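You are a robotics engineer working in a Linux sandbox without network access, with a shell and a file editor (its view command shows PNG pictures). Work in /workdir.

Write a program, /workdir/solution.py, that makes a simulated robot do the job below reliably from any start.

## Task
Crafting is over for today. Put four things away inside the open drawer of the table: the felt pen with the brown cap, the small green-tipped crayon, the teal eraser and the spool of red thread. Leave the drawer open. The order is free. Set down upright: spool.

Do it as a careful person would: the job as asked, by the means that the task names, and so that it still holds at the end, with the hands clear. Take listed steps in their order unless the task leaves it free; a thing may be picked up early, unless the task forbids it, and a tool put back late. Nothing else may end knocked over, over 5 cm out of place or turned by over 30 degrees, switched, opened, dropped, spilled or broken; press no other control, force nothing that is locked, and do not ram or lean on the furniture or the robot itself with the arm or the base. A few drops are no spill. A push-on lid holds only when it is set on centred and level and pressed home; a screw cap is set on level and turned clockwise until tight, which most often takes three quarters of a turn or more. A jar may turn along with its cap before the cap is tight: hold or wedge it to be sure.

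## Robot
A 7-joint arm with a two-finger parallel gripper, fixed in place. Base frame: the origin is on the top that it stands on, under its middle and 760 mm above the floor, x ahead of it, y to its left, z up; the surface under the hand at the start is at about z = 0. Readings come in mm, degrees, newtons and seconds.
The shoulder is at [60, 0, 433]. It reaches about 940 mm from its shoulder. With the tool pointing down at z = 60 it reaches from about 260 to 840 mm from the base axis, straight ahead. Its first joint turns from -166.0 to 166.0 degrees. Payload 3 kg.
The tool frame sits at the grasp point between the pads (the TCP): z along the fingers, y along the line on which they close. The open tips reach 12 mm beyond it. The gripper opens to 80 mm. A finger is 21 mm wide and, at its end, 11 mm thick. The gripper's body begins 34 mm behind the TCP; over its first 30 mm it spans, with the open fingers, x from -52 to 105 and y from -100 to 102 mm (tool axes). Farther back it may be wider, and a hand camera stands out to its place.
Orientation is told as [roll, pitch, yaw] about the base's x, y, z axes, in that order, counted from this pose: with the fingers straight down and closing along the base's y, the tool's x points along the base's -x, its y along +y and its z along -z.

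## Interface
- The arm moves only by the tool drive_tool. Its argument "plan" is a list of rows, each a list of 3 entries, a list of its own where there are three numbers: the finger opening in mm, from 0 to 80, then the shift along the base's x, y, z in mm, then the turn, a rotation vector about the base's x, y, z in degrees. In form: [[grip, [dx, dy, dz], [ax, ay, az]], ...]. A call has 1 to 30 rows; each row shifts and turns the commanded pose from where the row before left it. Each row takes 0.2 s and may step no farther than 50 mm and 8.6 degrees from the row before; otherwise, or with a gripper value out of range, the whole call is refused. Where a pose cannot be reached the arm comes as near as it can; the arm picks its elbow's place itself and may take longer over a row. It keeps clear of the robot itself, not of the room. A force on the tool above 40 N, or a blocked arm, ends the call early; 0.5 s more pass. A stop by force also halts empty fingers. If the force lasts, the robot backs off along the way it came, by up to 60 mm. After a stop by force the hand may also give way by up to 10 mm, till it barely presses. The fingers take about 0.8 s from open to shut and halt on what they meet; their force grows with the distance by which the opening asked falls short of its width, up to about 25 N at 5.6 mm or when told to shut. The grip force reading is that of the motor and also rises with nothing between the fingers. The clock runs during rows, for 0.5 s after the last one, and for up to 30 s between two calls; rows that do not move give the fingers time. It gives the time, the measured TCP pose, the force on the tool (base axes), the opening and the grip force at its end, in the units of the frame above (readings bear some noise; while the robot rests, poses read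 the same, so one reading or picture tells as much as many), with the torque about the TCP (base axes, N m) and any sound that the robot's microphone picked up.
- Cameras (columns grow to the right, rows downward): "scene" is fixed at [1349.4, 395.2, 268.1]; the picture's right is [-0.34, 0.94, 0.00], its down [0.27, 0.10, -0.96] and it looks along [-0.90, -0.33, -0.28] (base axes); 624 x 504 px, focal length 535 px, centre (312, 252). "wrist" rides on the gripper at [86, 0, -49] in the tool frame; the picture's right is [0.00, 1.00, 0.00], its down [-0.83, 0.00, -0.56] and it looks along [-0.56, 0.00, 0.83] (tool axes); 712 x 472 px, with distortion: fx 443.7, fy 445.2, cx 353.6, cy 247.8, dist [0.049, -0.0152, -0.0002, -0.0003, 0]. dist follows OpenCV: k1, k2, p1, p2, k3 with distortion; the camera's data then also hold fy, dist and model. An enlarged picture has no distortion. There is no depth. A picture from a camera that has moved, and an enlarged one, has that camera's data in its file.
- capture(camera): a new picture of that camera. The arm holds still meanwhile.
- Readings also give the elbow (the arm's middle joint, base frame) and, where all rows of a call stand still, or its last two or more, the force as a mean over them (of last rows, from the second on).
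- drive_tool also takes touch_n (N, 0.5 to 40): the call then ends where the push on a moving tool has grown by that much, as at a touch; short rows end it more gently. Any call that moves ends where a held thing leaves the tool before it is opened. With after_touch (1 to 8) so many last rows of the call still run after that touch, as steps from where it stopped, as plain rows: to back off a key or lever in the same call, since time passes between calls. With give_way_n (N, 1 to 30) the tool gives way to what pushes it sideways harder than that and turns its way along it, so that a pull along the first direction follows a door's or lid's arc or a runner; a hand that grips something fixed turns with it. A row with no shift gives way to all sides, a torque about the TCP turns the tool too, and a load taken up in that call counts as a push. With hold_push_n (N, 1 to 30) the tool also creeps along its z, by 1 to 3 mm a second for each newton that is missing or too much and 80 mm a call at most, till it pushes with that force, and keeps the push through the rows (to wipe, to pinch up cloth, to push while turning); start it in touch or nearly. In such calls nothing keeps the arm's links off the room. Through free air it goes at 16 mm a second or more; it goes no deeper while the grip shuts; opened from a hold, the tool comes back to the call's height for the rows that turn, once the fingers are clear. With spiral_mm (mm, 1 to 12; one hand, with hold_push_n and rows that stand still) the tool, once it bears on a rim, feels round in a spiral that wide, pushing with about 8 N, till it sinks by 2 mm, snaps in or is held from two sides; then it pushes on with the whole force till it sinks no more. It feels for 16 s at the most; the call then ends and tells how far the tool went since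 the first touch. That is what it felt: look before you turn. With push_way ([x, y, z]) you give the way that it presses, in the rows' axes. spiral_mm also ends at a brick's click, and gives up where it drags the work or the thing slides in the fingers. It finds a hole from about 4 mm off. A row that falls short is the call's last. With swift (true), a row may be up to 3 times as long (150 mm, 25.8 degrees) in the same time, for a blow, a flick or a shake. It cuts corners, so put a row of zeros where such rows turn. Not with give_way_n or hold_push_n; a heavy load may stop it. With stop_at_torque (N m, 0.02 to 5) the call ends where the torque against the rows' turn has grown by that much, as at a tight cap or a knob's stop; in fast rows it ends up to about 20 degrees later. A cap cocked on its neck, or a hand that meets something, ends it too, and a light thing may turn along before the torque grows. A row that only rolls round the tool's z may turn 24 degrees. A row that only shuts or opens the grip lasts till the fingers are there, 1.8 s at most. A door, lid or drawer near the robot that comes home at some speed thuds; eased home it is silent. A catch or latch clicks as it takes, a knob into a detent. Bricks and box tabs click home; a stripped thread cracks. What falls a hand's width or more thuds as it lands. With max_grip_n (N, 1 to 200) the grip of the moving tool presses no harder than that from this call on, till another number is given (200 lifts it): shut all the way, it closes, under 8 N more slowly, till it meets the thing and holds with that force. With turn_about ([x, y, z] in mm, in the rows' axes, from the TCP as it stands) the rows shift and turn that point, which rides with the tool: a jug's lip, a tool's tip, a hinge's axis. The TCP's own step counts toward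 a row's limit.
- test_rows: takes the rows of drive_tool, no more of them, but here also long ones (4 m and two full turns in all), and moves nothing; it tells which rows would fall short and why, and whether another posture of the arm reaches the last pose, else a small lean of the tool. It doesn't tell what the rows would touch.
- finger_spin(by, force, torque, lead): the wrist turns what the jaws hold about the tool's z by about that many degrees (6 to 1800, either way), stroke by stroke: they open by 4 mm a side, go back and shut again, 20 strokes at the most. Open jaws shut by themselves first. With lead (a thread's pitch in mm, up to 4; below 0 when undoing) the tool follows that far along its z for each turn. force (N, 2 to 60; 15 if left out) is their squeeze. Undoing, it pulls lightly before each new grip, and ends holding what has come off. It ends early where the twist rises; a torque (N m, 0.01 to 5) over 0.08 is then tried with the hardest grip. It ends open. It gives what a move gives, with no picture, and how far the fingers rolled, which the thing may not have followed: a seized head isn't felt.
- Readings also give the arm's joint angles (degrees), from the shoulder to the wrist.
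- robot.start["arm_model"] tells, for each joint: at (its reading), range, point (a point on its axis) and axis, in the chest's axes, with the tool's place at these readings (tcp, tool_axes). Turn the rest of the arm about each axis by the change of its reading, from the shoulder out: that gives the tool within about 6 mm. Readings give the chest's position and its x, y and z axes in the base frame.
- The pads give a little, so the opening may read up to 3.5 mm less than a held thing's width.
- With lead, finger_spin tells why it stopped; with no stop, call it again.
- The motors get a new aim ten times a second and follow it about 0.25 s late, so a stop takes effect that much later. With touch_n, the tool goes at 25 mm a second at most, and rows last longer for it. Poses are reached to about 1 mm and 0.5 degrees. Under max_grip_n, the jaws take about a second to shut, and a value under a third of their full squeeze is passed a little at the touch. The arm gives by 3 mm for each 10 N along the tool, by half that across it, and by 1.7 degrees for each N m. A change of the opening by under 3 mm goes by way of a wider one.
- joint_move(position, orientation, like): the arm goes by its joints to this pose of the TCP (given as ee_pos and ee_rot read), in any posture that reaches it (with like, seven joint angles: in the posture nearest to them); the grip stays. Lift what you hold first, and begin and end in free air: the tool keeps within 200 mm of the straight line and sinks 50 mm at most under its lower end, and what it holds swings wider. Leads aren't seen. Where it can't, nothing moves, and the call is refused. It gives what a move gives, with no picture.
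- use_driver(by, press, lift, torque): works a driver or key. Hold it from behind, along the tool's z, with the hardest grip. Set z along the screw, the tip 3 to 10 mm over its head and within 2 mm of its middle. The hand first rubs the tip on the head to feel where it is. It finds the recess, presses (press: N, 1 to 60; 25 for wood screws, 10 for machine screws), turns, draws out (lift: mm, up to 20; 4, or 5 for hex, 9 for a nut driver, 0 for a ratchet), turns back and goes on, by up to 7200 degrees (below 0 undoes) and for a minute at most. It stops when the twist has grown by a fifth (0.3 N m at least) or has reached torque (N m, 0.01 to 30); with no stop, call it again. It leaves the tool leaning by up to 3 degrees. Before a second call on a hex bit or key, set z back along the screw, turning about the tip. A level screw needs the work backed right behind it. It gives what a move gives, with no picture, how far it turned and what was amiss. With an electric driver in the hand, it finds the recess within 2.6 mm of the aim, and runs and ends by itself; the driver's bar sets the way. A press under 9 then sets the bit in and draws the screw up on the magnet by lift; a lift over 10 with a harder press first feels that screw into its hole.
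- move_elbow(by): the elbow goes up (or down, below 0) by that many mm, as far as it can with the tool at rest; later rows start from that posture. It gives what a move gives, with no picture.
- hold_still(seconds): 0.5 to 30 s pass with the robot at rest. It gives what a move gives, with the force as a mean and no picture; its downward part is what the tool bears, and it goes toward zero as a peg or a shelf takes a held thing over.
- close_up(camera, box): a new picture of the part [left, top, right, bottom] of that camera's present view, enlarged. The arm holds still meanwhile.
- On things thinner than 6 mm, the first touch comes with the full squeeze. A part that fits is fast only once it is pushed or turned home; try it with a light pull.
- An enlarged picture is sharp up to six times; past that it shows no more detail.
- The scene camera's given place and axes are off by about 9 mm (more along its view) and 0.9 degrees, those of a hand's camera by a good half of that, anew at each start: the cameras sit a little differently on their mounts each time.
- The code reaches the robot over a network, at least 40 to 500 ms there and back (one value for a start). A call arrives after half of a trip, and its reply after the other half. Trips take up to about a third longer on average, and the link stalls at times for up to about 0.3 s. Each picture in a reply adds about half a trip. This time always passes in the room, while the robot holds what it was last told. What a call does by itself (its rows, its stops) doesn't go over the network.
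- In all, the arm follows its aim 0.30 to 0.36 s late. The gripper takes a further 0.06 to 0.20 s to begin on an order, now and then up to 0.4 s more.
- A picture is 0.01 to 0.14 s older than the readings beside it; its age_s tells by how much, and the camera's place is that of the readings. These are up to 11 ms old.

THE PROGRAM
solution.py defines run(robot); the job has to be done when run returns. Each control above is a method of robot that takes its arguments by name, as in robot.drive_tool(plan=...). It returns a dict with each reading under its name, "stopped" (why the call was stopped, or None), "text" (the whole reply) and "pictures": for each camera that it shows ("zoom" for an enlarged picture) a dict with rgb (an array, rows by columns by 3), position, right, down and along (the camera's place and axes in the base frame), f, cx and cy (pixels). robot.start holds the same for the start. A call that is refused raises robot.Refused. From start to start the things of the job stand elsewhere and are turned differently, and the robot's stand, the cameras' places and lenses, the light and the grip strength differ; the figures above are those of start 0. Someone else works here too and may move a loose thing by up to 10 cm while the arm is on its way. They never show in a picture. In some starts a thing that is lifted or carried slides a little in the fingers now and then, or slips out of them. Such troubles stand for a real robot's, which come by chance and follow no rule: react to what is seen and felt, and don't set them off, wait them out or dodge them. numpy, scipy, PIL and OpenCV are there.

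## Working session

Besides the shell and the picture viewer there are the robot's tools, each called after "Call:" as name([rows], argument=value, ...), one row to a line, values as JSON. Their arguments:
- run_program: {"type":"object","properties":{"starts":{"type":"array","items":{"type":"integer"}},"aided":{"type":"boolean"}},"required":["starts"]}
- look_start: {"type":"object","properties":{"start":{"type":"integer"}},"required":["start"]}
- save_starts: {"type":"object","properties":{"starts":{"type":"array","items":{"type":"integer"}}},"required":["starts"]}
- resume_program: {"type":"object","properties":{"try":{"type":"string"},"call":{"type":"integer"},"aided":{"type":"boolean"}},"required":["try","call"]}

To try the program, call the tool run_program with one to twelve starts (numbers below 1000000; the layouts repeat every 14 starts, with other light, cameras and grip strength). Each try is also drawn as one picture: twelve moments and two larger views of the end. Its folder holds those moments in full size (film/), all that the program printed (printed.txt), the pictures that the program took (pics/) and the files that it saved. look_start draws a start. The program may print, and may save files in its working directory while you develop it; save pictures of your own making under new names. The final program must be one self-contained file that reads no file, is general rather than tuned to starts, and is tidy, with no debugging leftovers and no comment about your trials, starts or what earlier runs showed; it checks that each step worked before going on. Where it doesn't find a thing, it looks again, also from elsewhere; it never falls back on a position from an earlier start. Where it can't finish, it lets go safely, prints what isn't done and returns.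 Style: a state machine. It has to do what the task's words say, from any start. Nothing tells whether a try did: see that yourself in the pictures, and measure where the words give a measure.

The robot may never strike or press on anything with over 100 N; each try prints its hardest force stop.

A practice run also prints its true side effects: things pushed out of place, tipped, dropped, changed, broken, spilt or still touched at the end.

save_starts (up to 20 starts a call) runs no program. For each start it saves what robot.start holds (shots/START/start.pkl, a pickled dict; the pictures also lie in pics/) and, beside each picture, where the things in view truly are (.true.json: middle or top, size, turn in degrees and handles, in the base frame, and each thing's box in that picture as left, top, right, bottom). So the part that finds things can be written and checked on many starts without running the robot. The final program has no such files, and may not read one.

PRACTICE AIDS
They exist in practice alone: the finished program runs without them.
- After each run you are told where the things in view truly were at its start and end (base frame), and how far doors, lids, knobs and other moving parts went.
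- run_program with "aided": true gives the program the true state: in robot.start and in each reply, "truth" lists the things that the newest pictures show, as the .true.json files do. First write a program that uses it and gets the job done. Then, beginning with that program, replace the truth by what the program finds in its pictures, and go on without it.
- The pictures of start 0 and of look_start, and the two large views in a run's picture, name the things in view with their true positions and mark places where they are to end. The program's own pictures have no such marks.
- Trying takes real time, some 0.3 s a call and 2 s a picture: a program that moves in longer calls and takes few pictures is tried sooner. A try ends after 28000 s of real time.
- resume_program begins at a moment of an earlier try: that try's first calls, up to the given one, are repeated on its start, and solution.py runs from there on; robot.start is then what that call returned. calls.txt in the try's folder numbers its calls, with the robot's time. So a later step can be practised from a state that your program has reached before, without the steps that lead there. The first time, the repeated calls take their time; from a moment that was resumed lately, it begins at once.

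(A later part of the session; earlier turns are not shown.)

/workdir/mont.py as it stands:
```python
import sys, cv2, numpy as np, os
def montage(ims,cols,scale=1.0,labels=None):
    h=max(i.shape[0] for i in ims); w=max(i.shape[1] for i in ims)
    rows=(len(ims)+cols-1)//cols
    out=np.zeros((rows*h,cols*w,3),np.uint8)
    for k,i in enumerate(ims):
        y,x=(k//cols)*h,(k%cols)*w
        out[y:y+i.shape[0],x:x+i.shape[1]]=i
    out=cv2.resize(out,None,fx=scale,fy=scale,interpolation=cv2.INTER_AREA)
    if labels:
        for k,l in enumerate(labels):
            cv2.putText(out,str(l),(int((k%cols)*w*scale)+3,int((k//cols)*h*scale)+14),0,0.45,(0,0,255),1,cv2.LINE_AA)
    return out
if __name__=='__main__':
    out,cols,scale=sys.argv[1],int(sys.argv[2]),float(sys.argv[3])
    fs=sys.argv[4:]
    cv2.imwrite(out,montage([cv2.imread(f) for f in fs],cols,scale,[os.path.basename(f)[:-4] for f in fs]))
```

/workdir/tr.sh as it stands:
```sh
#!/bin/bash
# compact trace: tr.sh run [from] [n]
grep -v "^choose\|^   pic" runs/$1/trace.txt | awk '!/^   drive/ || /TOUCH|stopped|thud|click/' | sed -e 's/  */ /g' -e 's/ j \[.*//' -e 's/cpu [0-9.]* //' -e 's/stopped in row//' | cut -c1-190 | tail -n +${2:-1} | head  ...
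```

```bash
cd /workdir; cat src/50_drawer.py src/60_plan.py
```

```text
# ---------------------------------------------------------------- the drawer

@dataclass(frozen=True, eq=False)
class Drawer:
    """The open drawer. Its axes start at the table's edge: x out to the front panel, y to the left."""
    origin: np.ndarray
    yaw: float
    depth: float = 237.0
    sureness: float = 0.0

    def placed(self, points):
        return self.origin + np.asarray(points, float) @ turn(self.yaw * UP).T

    def local(self, points):
        return (points - self.origin) @ turn(self.yaw * UP)

    @property
    def middle(self):
        return self.placed([(self.depth - WALL) / 2, 0, DRAWER_FLOOR])

    def over(self, points, margin=0.0):
        """Whether the points lie over the open part of the drawer's floor."""
        x, y, _ = np.moveaxis(self.local(points), -1, 0)
        return (x > margin) & (x < self.depth - WALL - margin) & (np.abs(y) < DRAWER_HALF - margin)

    def shows(self, points, eye, margin=0.0):
        """Whether points inside can be seen from there, past the walls and the table's edge."""
        def passing(height):
            return points + (eye - points) * ((height - points[..., 2]) / (eye - points)[..., 2])[..., None]
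        return (self.over(passing(DRAWER_RIM), margin) & (self.local(passing(0.0))[..., 0] > margin)
                & (self.local(passing(PANEL_TOP))[..., 0] < self.depth - margin))

    def holds(self, thing):
        """Whether the thing is inside, with all of it below the rim."""
        corners = self.local(thing.placed(thing.kind.corners))
        return bool(corners[:, 2].max() < DRAWER_RIM and corners[:, 2].min() > DRAWER_FLOOR - 15
                    and np.abs(corners[:, 1]).max() < DRAWER_HALF + 8 and corners[:, 0].max() < self.depth)

    def bears(self, thing, doubt=0.0):
        """Whether the thing lies in the drawer, on the table, or on something flat like a board."""
        highest = 6 if thing.toppled else 21
        return self.holds(thing) or (-6 - doubt < thing.bottom < highest + doubt and self.local(thing.centre)[0] < 10)

    def supports(self, view, pixel):
        """The heights of the surfaces on which a thing at this pixel may lie."""
        high, low = view.on_level(pixel, 15.0), view.on_level(pixel, DRAWER_FLOOR + 15)
        on_table = self.local(high)[0] < 15 and length(high[:2]) < 1000
        return [0.0] * bool(on_table) + [DRAWER_FLOOR] * bool(self.shows(low, view.place, -15))


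def sketched_drawers(views):
    """The places where a drawer-sized piece of wood seems to stand out over the room's floor."""
    step, reach = 8.0, 1280.0
    axis = np.arange(-reach, reach, step)
    plane = grid(axis, axis, [DRAWER_RIM]).reshape(len(axis), len(axis), 3)
    warmths = [shades_of(cv2.GaussianBlur(view.rgb, (0, 0), 2)) @ np.float32([1, -1, 0]) for view in views]
    samples = np.concatenate([warmth[view.clear][::50] for warmth, view in zip(warmths, views)])
    wood = cv2.threshold(np.uint8(np.clip(samples * 200 + 60, 20, 200)), 0, 1, cv2.THRESH_OTSU)[0] / 200 - 0.3
    total, count = np.zeros((2, len(axis), len(axis)), np.float32)
    for view, warmth in zip(views, warmths):
        glare = view.rgb.max(2) > 240
        values, clear = view.sample(np.clip((warmth - wood) / 0.08, np.where(glare, 0.3, -1), 1), plane)
        total += values * clear
        count += clear
    woodiness = total / np.maximum(count, 1)

    near = np.arange(-352.0, 353.0, step)
    matches = []
    for yaw in np.arange(-180.0, 180.0, 3.0):
        x, y, _ = (grid(near, near, [0]) @ turn(yaw * UP)).T
        front = Drawer.depth + PANEL
        inside = (x > 0) & (x < front) & (np.abs(y) < DRAWER_HALF + WALL)
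        beside = (x > 0) & (x < front + 50) & (np.abs(y) < DRAWER_HALF + WALL + 50) & ~inside
        behind = (x < 0) & (x > -50) & (np.abs(y) < 330)
        pattern = inside / inside.sum() - beside / beside.sum() + 0.3 * behind / behind.sum()
        match = cv2.filter2D(woodiness, -1, np.float32(pattern).reshape(len(near), -1), borderType=cv2.BORDER_CONSTANT)
        cell = np.unravel_index(match.argmax(), match.shape)
        matches.append((match[cell], Drawer(plane[cell] * [1, 1, 0], yaw)))
    drawers = []
    for _, drawer in sorted(matches, key=lambda entry: -entry[0]):
        if all(abs(wrapped(drawer.yaw - other.yaw)) > 10 for other in drawers):
            drawers.append(drawer)
    return drawers[:8]


def fitted_drawer(drawer, views, swing, shift):
    """The drawer, turned and shifted within these limits till its outline lies on edges in the views."""
    def lines(xs, ys, z):
        points = grid(xs, ys, [z]).reshape(len(xs), len(ys), 3)
        return points if len(xs) < len(ys) else points.swapaxes(0, 1)

    outer = DRAWER_HALF + WALL - ROUNDING
    table = lines([-ROUNDING], np.linspace(-320, 320, 40), -5.0)
    sides = lines(np.linspace(25, drawer.depth - 25, 40), [-outer, outer], DRAWER_RIM)
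    front = lines([drawer.depth, drawer.depth + PANEL - ROUNDING], np.linspace(-200, 200, 40), PANEL_TOP)
    views = [view for view in views if view.sample(view.edges, drawer.placed(np.vstack([sides, front])))[1].any()]
    shifts = np.linspace(-shift, shift, 41)
    results = [replace(drawer, sureness=0.0)]
    for yaw in drawer.yaw + np.linspace(-swing, swing, 25 if views else 0):
        trial, found, strengths = replace(drawer, yaw=yaw), [], []
        for group, way in ((table, [1, 0, 0]), (sides, [0, 1, 0]), (front, [1, 0, 0])):
            points = trial.placed(group + np.outer(shifts, way)[:, None, None])
            values, clear = np.array([view.sample(view.edges, points) for view in views]).swapaxes(0, 1)
            strength = ((values * clear).sum((0, 3)) / np.maximum(clear.sum((0, 3)), 20)).mean(1)
            found.append(shifts[strength.argmax()])
            strengths.append(strength.max())
        results.append(Drawer(trial.placed([found[0], found[1], 0]), yaw, drawer.depth + found[2] - found[0],
                              float(np.prod(strengths) ** (1 / 3))))
    return surest(results)


def found_drawer(views):
    rough = surest(fitted_drawer(drawer, views, 8, 40) for drawer in sketched_drawers(views))
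    return fitted_drawer(rough, views, 3, 20)


# ---------------------------------------------------------------- what is in the way

@dataclass(frozen=True, eq=False)
class Box:
    """An upright block with no bottom, given by the middle of its top."""
    top: np.ndarray
    yaw: float
    half: tuple

    def gap(self, points):
        x, y, z = np.tensordot(turn(self.yaw * UP), points - self.top, (0, -1))
        return np.maximum(np.maximum(np.abs(x) - self.half[0], np.abs(y) - self.half[1]), z)


ROBOT_PLATE = Box(np.array([-25.0, 45.0, 100.0]), 0.0, (175.0, 175.0))


def box_round(thing):
    yaw = bearing(thing.axes[:, 1 if thing.upright else 0])
    corners = (thing.placed(thing.kind.corners) - thing.centre) @ turn(yaw * UP)
    return Box(np.append(thing.centre[:2], thing.top), yaw, tuple(np.abs(corners[:, :2]).max(0)))


def furniture(drawer):
    """The table and the drawer's walls, made thick on their outer sides."""
    thick = 400.0
    tops = [(-thick, 0, 0), (0, DRAWER_HALF + thick, DRAWER_RIM), (0, -DRAWER_HALF - thick, DRAWER_RIM),
            (drawer.depth - WALL + thick, 0, DRAWER_RIM), (drawer.depth + thick, 0, PANEL_TOP)]
    return [Box(top, drawer.yaw, (thick, thick)) for top in drawer.placed(tops)]


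class Litter:
    """The flat things on the drawer's floor: patches that are paler than wood, and sharp edges next to them."""

    HEIGHT = 9.0

    def __init__(self, drawer, views):
        self.drawer = drawer
        self.corner = np.array([-40.0, -DRAWER_HALF])
        xs, ys = np.arange(self.corner[0], drawer.depth), np.arange(self.corner[1], DRAWER_HALF)
        floor = drawer.placed(grid(xs, ys, [DRAWER_FLOOR + 5]).reshape(len(xs), len(ys), 3))
        window = cv2.getStructuringElement(cv2.MORPH_ELLIPSE, (29, 29))
        pale, sharp, count = np.zeros((3, len(xs), len(ys)))
        for view in views:
            rgb, clear = view.sample(view.rgb, floor)
            clear &= drawer.shows(floor, view.place, 4) & (xs < drawer.depth - WALL - 4)[:, None]
            blueness = cv2.GaussianBlur(shades_of(rgb)[..., 1], (0, 0), 1.2)
            pale += clear * cv2.morphologyEx(np.where(clear, blueness, blueness.max()), cv2.MORPH_TOPHAT, window)
            sharp += clear * view.sample(view.edges, floor)[0]
            count += clear
        pale, sharp = pale / np.maximum(count, 1), sharp / np.maximum(count, 1)
        patches = cv2.morphologyEx((pale > 0.09).view(np.uint8), cv2.MORPH_OPEN, np.ones((3, 3), np.uint8))
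        taken = (sharp > 0.7) & (cv2.distanceTransform(1 - patches, cv2.DIST_L2, 5) < 20)
        taken = cv2.morphologyEx(taken.view(np.uint8), cv2.MORPH_CLOSE, np.ones((9, 9), np.uint8))
        taken = cv2.erode(taken, None) | (patches & (pale > 0.12))
        self.distance = np.minimum(cv2.distanceTransform(1 - taken, cv2.DIST_L2, 5), 100)

    def gap(self, points):
        cells = np.clip((self.drawer.local(points)[..., :2] - self.corner).astype(int), 0, np.array(self.distance.shape) - 1)
        return np.maximum(self.distance[cells[..., 0], cells[..., 1]], points[..., 2] - DRAWER_FLOOR - self.HEIGHT)


HAND = np.vstack([
    grid([-21, 0, 21], span(-103, 103, 21), [-34]),                         # the underside of its body
    grid([-32, 32], span(-103, 103, 42), [-70, -110]),                      # its flanks
    grid([-55, -40], [-20, 0, 20], [-50, -95]),                             # the box at its side
    grid([66, 89, 112], [-20, 0, 20], [-49, -95]),                          # the camera
    heading(np.arange(0, 360, 45)) * 50 - 120 * UP, heading(np.arange(0, 360, 45)) * 75 - 175 * UP,
])


def fingers(opening):
    one = np.vstack([grid(span(-10.5, 10.5, 7), [0, 5.5, 11], [FINGER_TIP]),
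                     grid([-10.5, 10.5], [14], [-8]), grid([-10.5, 10.5], [27], [-30])]) + [0, opening / 2, 0]
    return np.vstack([one, one * [1, -1, 1]])


def underside(thing):
    """Points on a thing, close enough together to meet whatever is in the way."""
    x, y, z = np.array(thing.kind.size) / 2
    if thing.kind is SPOOL:
        return thing.placed(np.vstack([rod(-x, x, y), rod(-x, x, y / 2)[::2]]))
    return thing.placed(grid(span(-x, x, 10), span(-y, y, 10), [-z, z]))


def crowding(gap):
    """The cost of coming this near to a loose thing."""
    return shortfall(gap, 15) + 12 * shortfall(np.maximum(gap, 0), 4.5)


@dataclass
class Room:
    """Judges poses of the hand by how well it keeps clear of everything."""
    drawer: Drawer
    loose: list

    def cost(self, places, axes, working, level):
        """The cost of each place for a hand with these axes; its working points may touch the level below."""
        poses = pose_of(places, np.broadcast_to(axes, (len(places), 3, 3)))
        cost = strain(poses, axes)
        cost[places[:, 2] + (HAND @ axes.T)[:, 2].min() < level + 4] = np.inf
        cost[ROBOT_PLATE.gap(wrist_of(poses, axes)) < 75] = np.inf
        offsets = np.vstack([HAND, working]) @ axes.T
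        fixed = [box for box in furniture(self.drawer) + [ROBOT_PLATE] if box.top[2] > level + 25]
        for obstacle in fixed + self.loose:
            left = np.flatnonzero(np.isfinite(cost))
            gap = obstacle.gap(places[left, None] + offsets).min(1)
            cost[left] += np.where(gap < 5, np.inf, 3 * shortfall(gap - 5, 15)) if obstacle in fixed else crowding(gap)
        return poses, cost


# ---------------------------------------------------------------- where to look from, to grip and to set down

def outlook(drawer, points, distance, slant, present, used):
    """A pose from which the camera sees the points well, and from elsewhere than the views used."""
    yaw, slants, extra = grid(np.arange(-180, 180, 15), np.arange(6, 56, 7), [0, 30, 70, 130]).T
    axes = pitched(yaw, 34 - slants)
    target = points.mean(0)
    eyes = target - (distance + extra)[:, None] * (axes @ CAMERA_AXES)[..., 2]
    poses = pose_of(eyes - axes @ CAMERA_AT, axes)
    seen = (points - eyes[:, None]) @ (axes @ CAMERA_AXES)
    right, down = np.abs(seen[..., 0] / seen[..., 2]), seen[..., 1] / seen[..., 2]
    visible = (right < 0.75) & (down > -0.5) & (down < np.where(right < 0.22, 0.3, 0.46))
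    if target[2] < DRAWER_RIM:
        visible &= drawer.shows(points, eyes[:, None]) | (points[:, 2] >= DRAWER_RIM)
    cost = (2 * strain(poses, axes) + 6 * (1 - visible.mean(1)) + np.abs(slants - slant) / 12 + extra / 60
            + np.abs(poses[:, 3] - present[3]) / 200)
    for view in used:
        cost += 5 * shortfall(length(eyes - view.place), 0.85 * distance)
    cost[poses[:, 2] < LOOKING_HEIGHT] = np.inf
    cost[ROBOT_PLATE.gap(poses[:, None, :3] + HAND @ axes.swapaxes(1, 2)).min(1) < 60] = np.inf
    return poses[cost.argmin()] if np.isfinite(cost.min()) else None


def width_of(thing):
    return thing.kind.size[1 if abs(thing.axes[2, 1]) < 0.7 else 2]


def grasps(thing, room, present):
    """The costs and poses at which the open fingers stand round the thing, the best first."""
    opening = width_of(thing) + GRIP_PLAY
    working = fingers(opening)
    if thing.upright:
        yaws, shifts, tips = np.arange(-180.0, 180.0, 15.0), np.zeros(1), thing.kind.tips
    else:
        yaws, tips = bearing(thing.axes[:, 0]) + np.array([0.0, 180.0]), TIP_GAP
        shifts = np.array([0.0, -0.1, 0.1, -0.2, 0.2]) * thing.kind.size[0]
    middles = thing.centre + np.outer(shifts, thing.axes[:, 0])
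    options = []
    for yaw, pitch, roll in grid(yaws, [0, -10, 10, -20, 20, 30], [0, -10, 10, -20, 20]):
        axes = turn(roll * heading(yaw)) @ pitched(yaw, pitch)
        height = thing.bottom + tips - (working @ axes.T)[:, 2].min()
        places = middles + np.outer((height - middles[:, 2]) / axes[2, 2], axes[:, 2])
        poses, cost = room.cost(places, axes, working, thing.bottom)
        first_part_hidden = not thing.upright and axes[:, 0] @ thing.axes[:, 0] * thing.kind.parts[0][1][:, 0].mean() < 0
        cost += (np.abs(shifts) / 15 + abs(pitch) / 6 + abs(roll) / 4 + 0.3 * first_part_hidden
                 + np.abs(poses[:, 3] - present[3]) / 600)
        options += zip(cost, poses)
    return sorted((option for option in options if np.isfinite(option[0])), key=lambda option: option[0])


def levelled(held):
    """The tool axes, as near to straight down as may be, in which a thing held like this would rest."""
    along = TOOL_DOWN @ held.axes[:, 0]
    along = along * np.copysign(1, along[2])
    wanted = UP if held.kind is SPOOL else heading(bearing(along))
    pivot = np.cross(along, wanted)
    return turn(pivot * np.degrees(np.arctan2(length(pivot), along @ wanted)) / max(length(pivot), 1e-9)) @ TOOL_DOWN


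class Spots:
    """The poses, with their costs, that set a held thing down on the drawer's floor; the best first."""

    def __init__(self, held, room):
        self.held, drawer = held, room.drawer
        tips = fingers(width_of(held.carried_to(np.zeros(6))) + RELEASE_PLAY)
        working = np.vstack([tips, underside(held)])
        floor = drawer.placed(grid(span(20, drawer.depth - 30, 7), span(30 - DRAWER_HALF, DRAWER_HALF - 30, 7),
                                   [DRAWER_FLOOR]))
        outward = np.cross(heading(azimuth(drawer.middle)), UP)
        height = held.kind.size[0 if held.kind is SPOOL else 2]
        attitudes = [(levelled(held), 0.0)]
        if held.kind is not SPOOL:
            attitudes += [(levelled(held), 8.0), (TOOL_DOWN, 0.0)]
        found = []
        for (rest, lean), yaw in itertools.product(attitudes, drawer.yaw + np.arange(0.0, 360.0, 10.0)):
            axes = turn(lean * outward) @ turn(yaw * UP) @ rest
            lowest = (np.vstack([tips, held.placed(held.kind.corners)]) @ axes[2]).min()
            poses, cost = room.cost(floor - lowest * UP, axes, working, DRAWER_FLOOR)
            fall = max(held.centre @ axes[2] - lowest - height / 2, 0)
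            found.append(np.column_stack([cost + fall / 4 + lean / 8, poses])[np.isfinite(cost)])
        found = np.vstack(found)
        found = found[found[:, 0].argsort()]
        found = found[first_of_each(found[:, 1:5] / [10, 10, 999, 20])][:900]
        self.costs, self.poses = found[:, 0], found[:, 1:]
        offsets = np.vstack([working, HAND[HAND[:, 2] > -55]])
        self.points = self.poses[:, None, :3] + offsets @ attitude(self.poses).swapaxes(1, 2) if len(found) else None

    def box(self, index):
        return box_round(self.held.carried_to(self.poses[index]))


def first_of_each(cells):
    return np.sort(np.unique(np.floor(cells), axis=0, return_index=True)[1])


def usual_hold(kind):
    """How a thing of this kind lies between the fingers, in tool axes."""
    axes = turn(kind.postures[0])
    height = -(kind.corners @ axes[2]).min()
    return Thing(kind, height * UP, axes).seen_from(raised(np.zeros(6), FINGER_TIP + kind.tips))


def best_spots(held, later, room):
    """The poses for setting the held thing down, ranked by the room that they leave for the later kinds as well."""
    own = Spots(held, room)
    others = [spots for spots in (Spots(usual_hold(kind), room) for kind in later) if len(spots.costs)]
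    ranked = []
    for index in first_of_each(own.poses[:, :4] / [25, 25, 999, 30])[:40]:
        total, boxes = own.costs[index], [own.box(index)]
        for spots in others:
            costs = spots.costs.copy()
            for box in boxes:
                costs += crowding(box.gap(spots.points).min(1))
            total += costs.min()
            boxes.append(spots.box(costs.argmin()))
        ranked.append((total, index))
    return [own.poses[index] for _, index in sorted(ranked)]
```

```bash
cd /workdir; cat src/70_job.py src/tail.py dbg.py data.py
```

```text
# ---------------------------------------------------------------- the job

class State(Enum):
    SURVEY = auto()
    INSPECT = auto()
    CHOOSE = auto()
    SEARCH = auto()
    LOCATE = auto()
    APPROACH = auto()
    GRIP = auto()
    CARRY = auto()
    SET_DOWN = auto()
    LET_GO = auto()
    FINISH = auto()
    DONE = auto()


@dataclass(eq=False)
class Errand:
    """What is known of one of the things to put away."""
    kind: Kind
    thing: Thing = None                             # where it was last seen or left
    leads: list = field(default_factory=list)       # where to look for it, the likeliest first
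    doubles: list = field(default_factory=list)     # other things that look like it
    refused: list = field(default_factory=list)     # poses that the hand could not take
    stowed: bool = False
    deferred: bool = False
    tries: int = 0
    searches: int = 0

    @property
    def open(self):
        return not self.stowed and self.tries < MOST_TRIES and self.searches <= MOST_SEARCHES

    def is_double(self, thing):
        return any(length(thing.centre - other.centre) < 25 for other in self.doubles)

    def allows(self, pose):
        return not any(length(pose[:2] - other[:2]) < 6 and length(pose[3:] - other[3:]) < 8 for other in self.refused)


class Job:
    """The state machine: each state is a method that returns the next state."""

    def __init__(self, robot):
        self.robot, self.arm, self.camera = robot, Arm(robot), Camera()
        self.errands = [Errand(kind) for kind in KINDS]
        self.errand = self.drawer = self.litter = None
        self.grasp = self.held = self.spot = None
        self.surveys = 0

    def run(self):
        state = State.SURVEY
        for step in itertools.count():
            if step == MOST_STEPS:
                state = State.FINISH
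            state = getattr(self, state.name.lower())()
            if state is State.DONE:
                return

    # ---- moving and looking

    def rise(self):
        """Takes the hand straight up to where it can travel."""
        if self.arm.pose[2] < LOOKING_HEIGHT - 10:
            self.arm.go(brought_in_reach(at_least(self.arm.pose, LOOKING_HEIGHT)), 25)

    def untwist(self):
        """Takes the hand up and the arm into its plain posture."""
        self.rise()
        angle = azimuth(self.arm.pose)
        place = SHOULDER * [1, 1, 0] + 420 * heading(angle) + 270 * UP
        ready = np.array([*place, np.clip(self.arm.pose[3], angle - 60, angle + 150), 0, 0])
        self.arm.go(ready, 40)
        self.arm.swing(ready)

    def travel(self, pose, grip):
        """Takes the empty hand to a pose over the things."""
        self.rise()
        if self.arm.follow(swept(self.arm.pose, pose, 45), grip):
            return True
        self.untwist()
        return self.arm.follow(swept(self.arm.pose, pose, 45), grip)

    def look(self):
        return View(self.robot.capture(camera="wrist")["pictures"]["wrist"], self.arm.width, self.camera)

    def look_at(self, points, distance, slant, used):
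        pose = outlook(self.drawer, points, distance, slant, self.arm.pose, used)
        if pose is not None:
            self.travel(pose, grip=0)
        return self.look()

    def look_round(self):
        """Views of all that is within reach; each round takes them from other places than the one before."""
        angles = np.arange(-110.0, 111.0, 22.0) * (-1 if azimuth(self.arm.pose) > 0 else 1)
        pitches = np.resize(np.roll([0.0, 22.0], self.surveys), len(angles))
        poses = pose_of(SHOULDER * [1, 1, 0] + 380 * heading(angles) + 430 * UP, pitched(angles, pitches))
        self.surveys += 1
        self.travel(poses[np.abs(angles - azimuth(self.arm.pose)).argmin()], grip=0)
        self.travel(poses[0], grip=0)
        views = []
        for pose in poses:
            if not self.arm.swing(pose):
                self.travel(pose, grip=0)
            views.append(self.look())
        return views

    def look_into_drawer(self):
        xs, ys = np.array([10, self.drawer.depth - 30]), np.array([-1, 1]) * (DRAWER_HALF - 20)
        floor = grid(span(*xs, 50), span(*ys, 90), [DRAWER_FLOOR])
        rim = grid(xs + [-10, 50], ys * 1.2, [DRAWER_RIM])
        views = []
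        for _ in range(2):
            views.append(self.look_at(self.drawer.placed(np.vstack([floor, rim])), 430, 18, views))
        return views

    def sightings(self, errand, view):
        return [(thing, view) for thing in sightings(errand.kind, view, self.drawer.supports)
                if not errand.is_double(thing)]

    def leads_in(self, errand, views):
        """The places in the views that are worth a close look; those that two views agree on come first."""
        seen = [entry for view in views for entry in self.sightings(errand, view)]
        twice = agreed(seen)
        errand.doubles += [thing for thing in twice if thing.sureness > SURE and not self.drawer.bears(thing, doubt=12)]
        leads = []
        for thing in sorted(twice + [thing for thing, _ in seen],
                            key=lambda thing: thing.toppled - (thing in twice) / 3 - thing.sureness):
            if thing.sureness > SURE and all(length(thing.centre - other.centre) > 55 for other in leads + errand.doubles):
                leads.append(thing)
        return leads

    def room(self, with_others=True):
        others = [errand.thing for errand in self.errands if errand is not self.errand and errand.thing
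                  and (errand.stowed or with_others)]
        return Room(self.drawer, [self.litter] + [box_round(thing) for thing in others])

    def holding(self):
        return self.arm.width > 4.0

    def lost(self, thing):
        """The thing is not where it should be: it has to be looked for round this place."""
        self.held = None
        self.errand.stowed = False
        self.errand.thing, self.errand.leads = thing, [thing]
        return State.LOCATE

    def dropped(self):
        """The thing has left the fingers and lies somewhere under them."""
        print(f"The {self.errand.kind.name} slipped out of the fingers.")
        thing = self.held.carried_to(self.arm.pose)
        level = DRAWER_FLOOR if self.drawer.local(thing.centre)[0] > 0 else 0.0
        return self.lost(thing.resting_on(level))

    # ---- the states

    def survey(self):
        """Looks round, calibrates the camera, and finds the drawer and leads to the things."""
        views = self.look_round()
        for view in views:
            self.camera.learn_from(view)
        self.camera.calibrate()
        self.drawer = found_drawer(views)
        for view in self.look_into_drawer():
            self.camera.learn_from(view)
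        self.camera.calibrate()
        close = self.camera.views[-2:]
        self.drawer = fitted_drawer(fitted_drawer(self.drawer, self.camera.views, 3, 20), close, 1.5, 8)
        if self.drawer.sureness < 0.45:
            self.drawer = None
            return State.SURVEY if self.surveys < 3 else State.FINISH
        self.litter = Litter(self.drawer, close)
        for errand in self.errands:
            errand.leads = self.leads_in(errand, views + close)
            errand.thing = errand.leads[0] if errand.leads else None
        return State.CHOOSE

    def inspect(self):
        """Looks into the drawer: is all there that was put in, and where is room for more?"""
        views = self.look_into_drawer()
        self.litter = Litter(self.drawer, views)
        for errand in self.errands:
            if errand.stowed:
                thing = surest(tracked(errand.thing, view) for view in views)
                if thing.sureness > SURE and self.drawer.holds(thing):
                    errand.thing = thing
                else:
                    errand.stowed, errand.leads = False, [errand.thing]
                    self.errand = errand
                    return State.LOCATE
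        return State.CHOOSE

    def choose(self):
        self.errand = next((errand for errand in self.errands if errand.open), None)
        if self.errand is None:
            return State.FINISH
        if self.arm.twisted:
            self.untwist()
        return State.LOCATE if self.errand.leads else State.SEARCH

    def search(self):
        """Looks for the thing: round its last place, in the drawer, and then everywhere."""
        errand = self.errand
        errand.searches += 1
        if errand.searches > MOST_SEARCHES:
            return State.CHOOSE
        if errand.thing:
            views = []
            for _ in range(2):
                views.append(self.look_at(errand.thing.centre + grid([-180, 0, 180], [-180, 0, 180], [0]), 430, 25, views))
            errand.leads = self.leads_in(errand, views) or self.leads_in(errand, self.look_into_drawer())
        errand.leads = errand.leads or self.leads_in(errand, self.look_round())
        return State.CHOOSE

    def locate(self):
        """Takes close views of the likeliest place till two of them agree on the thing."""
        errand = self.errand
        lead = errand.leads.pop(0)
        views, seen, thing = [], [], None
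        while thing is None and len(views) < (5 if seen else 2):
            target = surest(thing for thing, view in seen if view is views[-1]) or lead
            points = np.vstack([np.tile(target.centre, (8, 1)), target.centre + 110 * heading(np.arange(0, 360, 45))])
            views.append(self.look_at(points, 260, 30, views))
            seen += self.sightings(errand, views[-1])
            thing = surest(thing for thing in agreed(seen) if thing.sureness > SURE and self.drawer.bears(thing))
        if thing is None:
            return State.CHOOSE
        errand.doubles += [other for other in errand.leads if length(other.centre - thing.centre) > 55]
        level = next((level for level in (0.0, DRAWER_FLOOR) if abs(thing.bottom - level) < 4), thing.bottom)
        errand.thing, errand.leads = thing.resting_on(level), []
        if self.drawer.holds(thing) and not thing.toppled:
            errand.stowed = True
            errand.tries += 1
            return State.CHOOSE
        return State.APPROACH

    def approach(self):
        """Plans the grip and the spot in the drawer, and takes the open hand close over the thing."""
        errand, thing = self.errand, self.errand.thing
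        room = self.room()
        options = [(cost, pose) for cost, pose in grasps(thing, room, self.arm.pose) if errand.allows(pose)]
        if not errand.deferred and errand is not self.errands[-1]:
            alone = grasps(thing, self.room(with_others=False), self.arm.pose)
            if alone and (not options or options[0][0] > alone[0][0] + 1.0):
                errand.deferred, errand.leads = True, [thing]
                self.errands.sort(key=lambda other: other is errand)
                return State.CHOOSE
        errand.tries += 1
        self.grasp = next((pose for _, pose in options[:12] if self.arm.can_follow(
            np.vstack([swept(self.arm.pose, at_least(pose, LOOKING_HEIGHT), 60, 20), pose]))), None)
        self.spot = None if self.grasp is None else self.spot_for(thing.seen_from(self.grasp))
        if self.spot is None or not errand.open:
            errand.leads = [thing]
            self.untwist()
            return State.CHOOSE
        hover = withdrawn(self.grasp, 70)
        if not (self.travel(at_least(hover, LOOKING_HEIGHT), width_of(thing) + GRIP_PLAY)
                and self.arm.go(hover, 10, touch=3)):
            errand.refused.append(self.grasp)
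            return self.lost(thing)
        errand.thing = now = tracked(thing, self.look())
        if now.sureness < SURE or length(now.centre - thing.centre) > 8:
            return self.lost(now)
        swing = turn(wrapped(bearing(now.axes[:, 1]) - bearing(thing.axes[:, 1])) * UP)
        self.grasp = pose_of(now.centre + swing @ (self.grasp[:3] - thing.centre), swing @ attitude(self.grasp))
        return State.GRIP

    def spot_for(self, held):
        later = [errand.kind for errand in self.errands if errand.open and errand is not self.errand]
        return next(filter(self.errand.allows, best_spots(held, later, self.room())), None)

    def grip(self):
        """Goes down round the thing, feels for the surface under it, and shuts the fingers."""
        errand, thing, arm = self.errand, self.errand.thing, self.arm
        way = [withdrawn(self.grasp, 50), raised(self.grasp, 0 if thing.upright else 5)]
        if not arm.follow(way, touch=3):
            errand.refused.append(self.grasp)
            return self.lost(thing)
        if not thing.upright:
            free = arm.go(raised(self.grasp, -5), 1, touch=2)
            arm.go(self.grasp if free else raised(arm.pose, TIP_GAP), 5)
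        now = tracked(thing, self.look())
        if now.sureness < SURE / 2 or abs(now.seen_from(arm.pose).centre[1]) > GRIP_PLAY / 3:
            return self.lost(thing)
        arm.set_grip(0)
        if abs(arm.width - width_of(thing)) > 6 or not self.holding():
            arm.set_grip(max(arm.width, width_of(thing)) + RELEASE_PLAY)
            return self.lost(thing)
        self.held = thing.seen_from(arm.pose)
        self.held = self.held.moved([0, -self.held.centre[1], 0])
        return State.CARRY

    def carry(self):
        """Lifts the thing and takes it over its spot, keeping it over the table or the drawer all the way."""
        arm = self.arm
        height = CARRYING_HEIGHT + arm.pose[2] - self.held.carried_to(arm.pose).bottom
        arm.go(brought_in_reach(at_least(arm.pose, height)), 12)
        if not self.holding():
            return self.dropped()
        self.look()
        above = at_least(self.spot, height)
        entry = np.append(self.drawer.placed([-45, self.drawer.local(above[:3])[1], height]), above[3:])
        entry[3] = azimuth(entry) + np.clip(entry[3] - azimuth(entry), *ROLL)
        arrived = arm.follow(np.vstack([swept(arm.pose, entry, 25), straight(entry, above, 25)]))
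        if not self.holding():
            return self.dropped()
        self.look()
        return State.SET_DOWN

    def set_down(self):
        """Lowers the thing till it touches the floor."""
        arm = self.arm
        if arm.go(raised(self.spot, 7), 10, touch=3):
            arm.go(raised(self.spot, -6), 1, touch=2)
        if not self.holding():
            return self.dropped()
        self.look()
        return State.LET_GO

    def let_go(self):
        arm, errand = self.arm, self.errand
        thing = self.held.carried_to(arm.pose)
        arm.set_grip(arm.width + RELEASE_PLAY + 2)
        arm.go(raised(arm.pose, 30), 8)
        self.held = None
        errand.thing = thing.resting_on(DRAWER_FLOOR)
        if errand.kind is SPOOL:
            return self.lost(errand.thing)
        errand.stowed = True
        return State.INSPECT

    def finish(self):
        self.untwist()
        self.arm.set_grip(80)
        left = [errand.kind.name for errand in self.errands if not errand.stowed]
        print("Not put away: " + ", ".join(left) if left else "All four things are in the drawer.")
        return State.DONE


def run(robot):
    Job(robot).run()


# ======== development log (not part of the final program)
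import pickle, time, traceback
def run(robot):
    np.set_printoptions(precision=1,suppress=True,linewidth=200)
    job=Job(robot); LOG=[]; F=open('trace.txt','w'); cur=['']
    def P(*a): print(*a,file=F); F.flush()
    cap=robot.capture
    class Proxy:
        def __getattr__(s,n): return getattr(robot,n)
        def capture(s,**k):
            r=cap(**k); e=job.errand
            LOG.append(dict(tag=cur[0],pic=r['pictures']['wrist'],truth=r.get('truth'),pose=job.arm.pose,width=job.arm.width,
                kind=e.kind.name if e else None,thing=(e.thing.centre,e.thing.axes) if e and e.thing else None,held=(job.held.centre,job.held.axes) if job.held else None))
            P('   pic',len(LOG)-1,job.arm.pose); return r
        def drive_tool(s,**k):
            r=robot.drive_tool(**k)
            if r['stopped'] or r.get('sound') or k.get('touch_n'): P('   drive',len(k['plan']),k.get('touch_n'),r['ee_pos'],'w',r['gripper_width'],'F',r['contact_force'],(r['stopped'] or '').replace('the force on the tool changed by as much as was asked','TOUCH').split('; the comm')[0][:150],r.get('sound') or '')
            extra=[x for x in r if x not in KEYS and not x.startswith('stopped')]
            if extra: P('   keys',{x:r[x] for x in extra})
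            return r
        def joint_move(s,**k):
            try: return robot.joint_move(**k)
            except robot.Refused as e: P('   joint_move refused',str(e)[:150]); raise
        def test_rows(s,**k):
            r=robot.test_rows(**k)
            if 'every row' not in r['text']: P('   test',r['text'][:150])
            return r
    KEYS={"joints allow a turn about the tool's z of",'clock','ee_pos','ee_rot','contact_force','ft_torque','gripper_width','grasp_force','joint angles','elbow','chest position','chest axes','stopped','text','pictures','truth','mean force'}
    job.robot=job.arm.robot=Proxy()
    seq=[]
    def wrap(name):
        f=getattr(job,name)
        def g():
            cur[0]=name; t=time.process_time(); r=f(); e=job.errand; th=e.thing if e else None
            P(name,'->',r.name,'t',job.arm.reading['clock'],'cpu %.1f'%(time.process_time()-t),e.kind.name if e else '',*((th.centre,'yaw %.0f'%bearing(th.axes[:,0]),'up' if th.upright else '','s %.2f'%th.sureness) if th else ()),'w',job.arm.width,'j',np.int32(job.arm.reading['joint angles']))
            if name=='survey':
                P('  mount',job.camera.mount,'drawer',job.drawer)
                for e in job.errands: P('  ',e.kind.name,[(np.int32(x.centre).tolist(),round(x.sureness,2)) for x in e.leads],'dbl',[np.int32(x.centre).tolist() for x in e.doubles])
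            if name=='approach' and job.spot is not None: P('  grasp',job.grasp,'spot',job.spot,job.drawer.local(job.spot[:3]))
            if name!='choose': seq.append((e.kind.name[:2].upper()+':' if name=='locate' else '')+name[:3])
            return r
        setattr(job,name,g)
    for s in State:
        if s is not State.DONE: wrap(s.name.lower())
    try: job.run()
    except Exception: P(traceback.format_exc()); print('CRASH',traceback.format_exc()[-400:])
    print(' '.join(seq))
    d=job.drawer
    pickle.dump(dict(log=LOG,mount=job.camera.mount,drawer=(d.origin,d.yaw,d.depth) if d else None),open('log.pkl','wb'))
import core
from core import *
from data import *
np.set_printoptions(precision=2,suppress=True,linewidth=200)
def explain(t,v):
    c=Cutout(v,[t]); c.adapt(t); drawn=c.draw(t); blur=1+2*v.scale(t.centre); out=[]
    for number,(colour,_) in enumerate(t.kind.parts,1):
        inside=(drawn==number)&c.clear
        if inside.sum()*c.pixel**2<12: out.append('-'); continue
        ev=np.clip(c.contrast[colour]/c.levels[colour],0,1)
        sh=np.median(c.shades[inside&(ev>=np.median(ev[inside]))],axis=0)
        around=c.clear&(c.distance(inside)<blur+5)&(c.distance(c.own(drawn,colour))>blur)
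        out.append('lvl %.2f in %.2f spill %.2f tint %.2f warm %.2f br %.1f %s'%(c.levels[colour],ev[inside].mean(),np.percentile(ev[around],80) if around.any() else 0,sh[0]+.8*sh[1],sh[0]-sh[1],sh[2],'ok' if colour.fits(sh) else 'HUE'))
    return ' | '.join(out)
def run_views(run):
    D=pickle.load(open(f'runs/{run}/log.pkl','rb')); cam=Camera(); cam.mount=D['mount']; cam.calibrated=True
    return D['log'],[View(r['pic'],r['width'],cam) for r in D['log']],Drawer(*D['drawer']) if D['drawer'] else None
BYNAME={k.name:k for k in KINDS}
def overlay(v,t,col=(255,0,255),im=None):
    im=v.rgb.copy() if im is None else im
    for _,pts in t.kind.parts: cv2.polylines(im,[cv2.convexHull(np.int32(v.pixels(t.placed(pts))*4))],True,col,1,cv2.LINE_AA,2)
    return im
import pickle, glob, numpy as np, cv2
from mont import montage
def load(run): return pickle.load(open(f'runs/{run}/log.pkl','rb'))
def show(ims,cols,scale,labels=None,out='viz/a.png'): cv2.imwrite(out,montage([np.ascontiguousarray(i[:,:,::-1]) for i in ims],cols,scale,labels))
NAMES={'felt pen':'pen','crayon':'crayon','eraser':'eraser','thread spool':'spool'}
def truth_of(L):
    """job things (centre, axis yaw) and drawer from a log without manipulation"""
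    T={}
    for r in L:
        ts=r['truth']
        for t in ts:
            if t['name'] in NAMES and NAMES[t['name']] not in T:
                c=np.array(t['centre']); yaw=t['yaw']
                if t['name']=='felt pen':
                    yaw=yaw-90; c=c+14.25*np.array([np.cos(np.radians(yaw)),np.sin(np.radians(yaw)),0])
                T[NAMES[t['name']]]=(c,yaw)
            if t['name']=='table left drawer': T['drawer']=(np.array(t['top']),t['yaw']-90)
    return T
def views_of(run,core):
    L=load(run); cam=core.Camera(); cam.mount=pickle.load(open('mounts.pkl','rb'))[run]; cam.calibrated=True
    return L,[core.View(r['pic'],r['width'],cam) for r in L]
```

```bash
cd /workdir; ls runs | tail -30; ./tr.sh 011_start11 1 120
```

```text
002_start1
003_start0
004_start0
005_start0
006_start11
007_start0
007_start1
007_start11
007_start13
007_start2
007_start3
007_start4
007_start5
007_start6
007_start7
007_start8
007_start9
008_start11
009_start11
010_start0
010_start7
011_start0
011_start11
011_start13
011_start2
011_start7
011_start8
 joint_move refused it found no way there; nothing moved
survey -> CHOOSE t 44.2 w 0.0
 mount [ 2.2 1.3 -2.4 -0.4 0.3 -0.2] drawer Drawer(origin=array([ 249.4, -116.8, 0. ]), yaw=np.float64(-90.125), depth=np.float64(239.79999999999998), sureness=0.6080423593521118)
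 felt pen [([624, 243, 21], 0.76)] dbl []
 crayon [([539, 116, 5], 0.4)] dbl []
 eraser [([333, 57, 6], 0.73)] dbl []
 spool [([543, 71, 23], 0.66), ([143, 292, 14], 0.27)] dbl []
locate -> APPROACH t 73.7 felt pen [624.2 243.9 21.9] yaw -37 s 0.75 w 0.0
approach -> GRIP t 86.9 felt pen [624.2 243.9 21.9] yaw -37 s 0.74 w 27.9
 grasp [624.2 243.9 29.7 142.9 0. -0. ] spot [ 290.4 -252.1 -99.8 -60.1 0. -0. ] [135.2 41.2 -99.8]
 drive 10 2 [624.2, 243.9, 28.7] w 27.9 F [0.3, 0.4, 0.5]  9: TOUCH 
grip -> CARRY t 95.5 felt pen [624.2 243.9 21.9] yaw -37 s 0.74 w 8.1
carry -> SET_DOWN t 106.5 felt pen [624.2 243.9 21.9] yaw -37 s 0.74 w 8.1
 drive 14 2 [290.4, -253.0, -99.2] w 8.1 F [-0.5, 0.0, 0.4]  9: TOUCH 
set_down -> LET_GO t 116.7 felt pen [624.2 243.9 21.9] yaw -37 s 0.74 w 8.1
let_go -> INSPECT t 119.7 felt pen [ 290.6 -253.3 -107.9] yaw 120 s 0.74 w 20.0
inspect -> CHOOSE t 131.6 felt pen [ 289.1 -250.5 -107.9] yaw 120 s 0.71 w 0.0
locate -> APPROACH t 139.4 crayon [551.2 116.5 4.1] yaw -3 s 0.54 w 0.0
approach -> CHOOSE t 139.4 crayon [551.2 116.5 4.1] yaw -3 s 0.54 w 0.0
 grasp [624.2 243.9 29.7 142.9 0. -0. ] spot [ 290.4 -252.1 -99.8 -60.1 0. -0. ] [135.2 41.2 -99.8]
locate -> APPROACH t 150.3 eraser [333.4 57.6 6.2] yaw -40 s 0.72 w 0.0
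approach -> GRIP t 164.9 eraser [334. 57.1 6.2] yaw -40 s 0.67 w 40.1
 grasp [334. 57.1 13.2 -40.3 0. -0. ] spot [ 304.2 -191.1 -99.8 79.9 0. -0. ] [ 74.2 55. -99.8]
 drive 11 2 [334.3, 58.3, 12.1] w 39.8 F [-0.5, 0.8, 0.1]  9: TOUCH 
grip -> LOCATE t 172.0 eraser [334. 57.1 6.2] yaw -40 s 0.67 w 40.0
locate -> APPROACH t 183.6 eraser [242.4 23.4 6.2] yaw -53 s 0.71 w 0.2
approach -> GRIP t 200.2 eraser [242.9 23.2 6.2] yaw -54 s 0.81 w 39.8
 grasp [252.3 10.2 16.1 -54. 16.2 11.8] spot [ 201.1 -224.8 -96.9 -110.1 18.8 -6.9] [108.1 -48.1 -96.9]
 drive 10 2 [251.6, 9.9, 14.8] w 39.8 F [-0.4, -0.2, 1.3]  9: the force on the tool passed its limit at 40 N (the readings are from after the stop) 
 keys {'stops so far': '1, the hardest at 40 N'}
 keys {'stops so far': '1, the hardest at 40 N'}
 keys {'stops so far': '1, the hardest at 40 N'}
grip -> CARRY t 208.9 eraser [242.9 23.2 6.2] yaw -54 s 0.81 w 21.1
 keys {'stops so far': '1, the hardest at 40 N'}
 drive 19 None [255.9, -87.2, 76.8] w 0.0 F [-0.2, 0.9, -0.8]  12: the held thing left the tool 
 keys {'out of reach, approached as far as the arm can': "row 11 (row 11: the arm would meet the robot's body; short by 26.0 mm and 2.0 degrees)", 'stops so far': '1, the hardest at 40 N'}
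carry -> LOCATE t 214.3 eraser [260.2 -71.9 6.8] yaw -105 s 0.81 w 0.0
 keys {'stops so far': '1, the hardest at 40 N'}
 keys {'stops so far': '1, the hardest at 40 N'}
 keys {'stops so far': '1, the hardest at 40 N'}
 keys {'stops so far': '1, the hardest at 40 N'}
 keys {'stops so far': '1, the hardest at 40 N'}
locate -> APPROACH t 231.1 eraser [267.3 -43.5 6.2] yaw -88 s 0.73 w 0.0
 keys {'stops so far': '1, the hardest at 40 N'}
 keys {'stops so far': '1, the hardest at 40 N'}
approach -> GRIP t 243.9 eraser [267.3 -42.8 6.2] yaw -89 s 0.81 w 40.0
 grasp [267.3 -42.8 13.2 90.8 0. -0. ] spot [ 304.2 -191.1 -99.8 79.9 0. -0. ] [ 74.2 55. -99.8]
 keys {'stops so far': '1, the hardest at 40 N'}
 drive 10 2 [267.1, -43.2, 12.1] w 40.0 F [0.5, -0.2, 0.7]  9: TOUCH 
 keys {'stops so far': '1, the hardest at 40 N'}
 keys {'stops so far': '1, the hardest at 40 N'}
 keys {'stops so far': '1, the hardest at 40 N'}
grip -> CARRY t 252.7 eraser [267.3 -42.8 6.2] yaw -89 s 0.81 w 21.0
 keys {'stops so far': '1, the hardest at 40 N'}
 keys {'stops so far': '1, the hardest at 40 N'}
carry -> SET_DOWN t 257.1 eraser [267.3 -42.8 6.2] yaw -89 s 0.81 w 21.0
 keys {'stops so far': '1, the hardest at 40 N'}
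 drive 13 2 [304.4, -191.3, -100.1] w 21.0 F [-0.2, 0.4, 0.2]  9: TOUCH 
 keys {'stops so far': '1, the hardest at 40 N'}
set_down -> LET_GO t 267.1 eraser [267.3 -42.8 6.2] yaw -89 s 0.81 w 21.0
 keys {'stops so far': '1, the hardest at 40 N'}
 keys {'stops so far': '1, the hardest at 40 N'}
let_go -> INSPECT t 270.8 eraser [ 304.5 -190.6 -106.8] yaw -100 s 0.81 w 32.9
 keys {'stops so far': '1, the hardest at 40 N'}
 keys {'stops so far': '1, the hardest at 40 N'}
 keys {'stops so far': '1, the hardest at 40 N'}
inspect -> CHOOSE t 282.0 eraser [ 303.7 -192.2 -106.8] yaw -100 s 0.75 w 0.0
 keys {'stops so far': '1, the hardest at 40 N'}
 keys {'stops so far': '1, the hardest at 40 N'}
 keys {'stops so far': '1, the hardest at 40 N'}
locate -> APPROACH t 294.8 spool [542.8 71.3 21.5] yaw 0 up s 0.69 w 0.0
 keys {'stops so far': '1, the hardest at 40 N'}
 keys {'stops so far': '1, the hardest at 40 N'}
approach -> GRIP t 304.1 spool [544.3 72.6 21.5] yaw 0 up s 0.73 w 46.2
 grasp [544.3 72.6 29. 60. 0. -0. ] spot [ 324.7 -259. -84. -60.1 -0. 0. ] [142. 75.6 -84. ]
 keys {'stops so far': '1, the hardest at 40 N'}
 keys {'stops so far': '1, the hardest at 40 N'}
grip -> CARRY t 309.7 spool [544.3 72.6 21.5] yaw 0 up s 0.73 w 26.8
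 keys {'stops so far': '1, the hardest at 40 N'}
 keys {'stops so far': '1, the hardest at 40 N'}
carry -> SET_DOWN t 317.9 spool [544.3 72.6 21.5] yaw 0 up s 0.73 w 26.8
 keys {'stops so far': '1, the hardest at 40 N'}
 drive 13 2 [324.7, -259.0, -84.5] w 26.8 F [0.4, 0.3, 0.1]  10: TOUCH 
 keys {'stops so far': '1, the hardest at 40 N'}
set_down -> LET_GO t 328.2 spool [544.3 72.6 21.5] yaw 0 up s 0.73 w 26.8
 keys {'stops so far': '1, the hardest at 40 N'}
 keys {'stops so far': '1, the hardest at 40 N'}
let_go -> LOCATE t 331.9 spool [ 324.6 -258.9 -91.5] yaw -105 up s 0.73 w 38.7
 keys {'stops so far': '1, the hardest at 40 N'}
 keys {'stops so far': '1, the hardest at 40 N'}
 keys {'stops so far': '1, the hardest at 40 N'}
locate -> CHOOSE t 343.9 spool [ 323. -256.9 -91.5] yaw 0 up s 0.63 w 0.0
 keys {'stops so far': '1, the hardest at 40 N'}
 keys {'stops so far': '1, the hardest at 40 N'}
locate -> APPROACH t 351.8 crayon [551.5 115.2 8.9] yaw -2 s 0.37 w 0.0
 keys {'stops so far': '1, the hardest at 40 N'}
 keys {'stops so far': '1, the hardest at 40 N'}
approach -> LOCATE t 359.4 crayon [552. 116.7 8.9] yaw -3 s 0.10 w 26.3
 grasp [551.5 115.2 18. 177.7 0. -0. ] spot [ 255.9 -279.2 -99.8 -90.1 0. -0. ] [162.3 6.9 -99.8]
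 keys {'stops so far': '1, the hardest at 40 N'}
 keys {'stops so far': '1, the hardest at 40 N'}
 keys {'stops so far': '1, the hardest at 40 N'}
locate -> APPROACH t 366.1 crayon [551.1 116.5 4.1] yaw -3 s 0.54 w 0.0
 keys {'stops so far': '1, the hardest at 40 N'}
 keys {'stops so far': '1, the hardest at 40 N'}
approach -> GRIP t 375.3 crayon [550.1 116.8 4.1] yaw -2 s 0.40 w 26.2
 grasp [550.1 116.8 13.2 177.7 0. -0. ] spot [ 255.9 -279.2 -99.8 -90.1 0. -0. ] [162.3 6.9 -99.8]
 keys {'stops so far': '1, the hardest at 40 N'}
 drive 11 2 [550.6, 117.5, 12.0] w 26.1 F [-0.3, 0.7, 0.1]  9: TOUCH 
 keys {'stops so far': '1, the hardest at 40 N'}
 keys {'stops so far': '1, the hardest at 40 N'}
 keys {'stops so far': '1, the hardest at 40 N'}
grip -> CARRY t 384.1 crayon [550.1 116.8 4.1] yaw -2 s 0.40 w 6.8
 keys {'stops so far': '1, the hardest at 40 N'}
 keys {'stops so far': '1, the hardest at 40 N'}
 keys {'out of reach, approached as far as the arm can': "row 6 (row 6: the arm would meet the robot's body; short by 8.0 mm and 6.0 degrees)", 'stops so far': '1, the hardest at 40 N'}
carry -> SET_DOWN t 395.2 crayon [550.1 116.8 4.1] yaw -2 s 0.40 w 6.8
 drive 27 3 [276.0, -146.2, 12.5] w 6.8 F [1.2, 0.6, -0.3]  11: TOUCH 
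 keys {'stops so far': '1, the hardest at 40 N'}
set_down -> LET_GO t 400.4 crayon [550.1 116.8 4.1] yaw -2 s 0.40 w 6.8
```

```bash
cd /workdir; ./tr.sh 011_start8 1 100
```

```text
 joint_move refused it found no way there; nothing moved
survey -> CHOOSE t 50.2 w 0.0
 mount [-6.1 1.3 -2.2 0.4 -0.3 0.2] drawer Drawer(origin=array([701. , 121.2, 0. ]), yaw=np.float64(90.125), depth=np.float64(236.0), sureness=0.6706705093383789)
 felt pen [([325, -242, 20], 0.66)] dbl []
 crayon [([655, -78, 2], 0.53), ([7, -552, 4], 0.27)] dbl []
 eraser [([-64, -239, 11], 0.59)] dbl []
 spool [([689, 78, 26], 0.57), ([-65, -575, 29], 0.49), ([-281, -609, 21], 0.64), ([53, -577, 26], 0.28)] dbl []
locate -> APPROACH t 82.2 felt pen [ 323.8 -242.8 22.4] yaw 142 s 0.63 w 0.0
approach -> GRIP t 97.3 felt pen [ 323.9 -242.2 22.4] yaw 143 s 0.64 w 28.0
 grasp [ 323.9 -242.2 30.2 -37.4 0. -0. ] spot [680.1 237.6 -99.8 50.1 0. -0. ] [116.4 20.6 -99.8]
 drive 11 2 [324.3, -242.4, 28.8] w 28.0 F [0.6, -0.3, 1.0]  9: TOUCH 
grip -> CARRY t 105.7 felt pen [ 323.9 -242.2 22.4] yaw 143 s 0.64 w 7.5
carry -> SET_DOWN t 115.2 felt pen [ 323.9 -242.2 22.4] yaw 143 s 0.64 w 7.5
 drive 13 2 [680.1, 237.6, -99.0] w 7.5 F [-0.7, -1.0, -0.2]  8: TOUCH 
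set_down -> LET_GO t 124.9 felt pen [ 323.9 -242.2 22.4] yaw 143 s 0.64 w 7.5
let_go -> INSPECT t 128.3 felt pen [ 679.9 237.4 -107.8] yaw -130 s 0.64 w 19.8
inspect -> CHOOSE t 139.3 felt pen [ 679.5 238.7 -107.8] yaw -130 s 0.74 w 0.0
locate -> APPROACH t 150.8 crayon [651. -79.1 9. ] yaw -62 s 0.43 w 0.0
approach -> LOCATE t 162.7 crayon [653.2 -79.6 9. ] yaw -62 s 0.17 w 26.0
 grasp [651. -79.1 18.1 117.5 0. -0. ] spot [652.5 272. -99.8 80.1 0. -0. ] [150.9 48.1 -99.8]
locate -> APPROACH t 169.8 crayon [652.8 -77.8 4.1] yaw -62 s 0.61 w 0.2
approach -> GRIP t 182.3 crayon [652.2 -77.9 4.1] yaw -62 s 0.63 w 25.9
 grasp [652.2 -77.9 13.2 117.5 0. -0. ] spot [652.5 272. -99.8 80.1 0. -0. ] [150.9 48.1 -99.8]
 drive 10 2 [651.8, -76.7, 12.2] w 25.9 F [0.1, 0.6, 0.3]  9: TOUCH 
grip -> CARRY t 190.7 crayon [652.2 -77.9 4.1] yaw -62 s 0.63 w 6.6
carry -> SET_DOWN t 196.7 crayon [652.2 -77.9 4.1] yaw -62 s 0.63 w 6.6
 drive 14 2 [652.3, 272.7, -99.7] w 6.6 F [0.5, 0.0, 0.3]  10: TOUCH 
set_down -> LET_GO t 206.8 crayon [652.2 -77.9 4.1] yaw -62 s 0.63 w 6.6
let_go -> INSPECT t 209.6 crayon [ 652.1 271.5 -108.6] yaw -100 s 0.63 w 18.5
inspect -> CHOOSE t 219.8 crayon [ 652.1 271.8 -108.6] yaw -101 s 0.59 w 0.0
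locate -> CHOOSE t 231.5 eraser [ -64.6 -239.4 11.3] yaw -11 s 0.59 w 0.0
search -> CHOOSE t 287.7 eraser [ -64.6 -239.4 11.3] yaw -11 s 0.59 w 0.0
 joint_move refused it found no way there; nothing moved
search -> CHOOSE t 338.0 eraser [ -64.6 -239.4 11.3] yaw -11 s 0.59 w 0.0
search -> CHOOSE t 389.0 eraser [ -64.6 -239.4 11.3] yaw -11 s 0.59 w 0.0
search -> CHOOSE t 389.0 eraser [ -64.6 -239.4 11.3] yaw -11 s 0.59 w 0.0
locate -> APPROACH t 400.9 spool [690.2 78.8 21.5] yaw 0 up s 0.67 w 0.0
approach -> GRIP t 407.1 spool [690.5 79.3 21.5] yaw 0 up s 0.67 w 46.4
 grasp [690.5 79.3 29. 15. 0. -0. ] spot [728.3 210.1 -84. -69.9 -0. -0. ] [ 88.9 -27.5 -84. ]
grip -> CARRY t 412.2 spool [690.5 79.3 21.5] yaw 0 up s 0.67 w 26.8
carry -> SET_DOWN t 418.8 spool [690.5 79.3 21.5] yaw 0 up s 0.67 w 26.4
 drive 13 2 [728.4, 209.9, -77.5] w 26.4 F [-0.7, 1.1, 0.2]  2: TOUCH 
set_down -> LET_GO t 427.4 spool [690.5 79.3 21.5] yaw 0 up s 0.67 w 26.4
let_go -> LOCATE t 430.9 spool [728.9 208.6 -91.4] yaw -174 up s 0.67 w 38.5
locate -> CHOOSE t 438.5 spool [728. 209.9 -91.5] yaw 0 up s 0.64 w 0.1
finish -> DONE t 447.3 w 79.8
```

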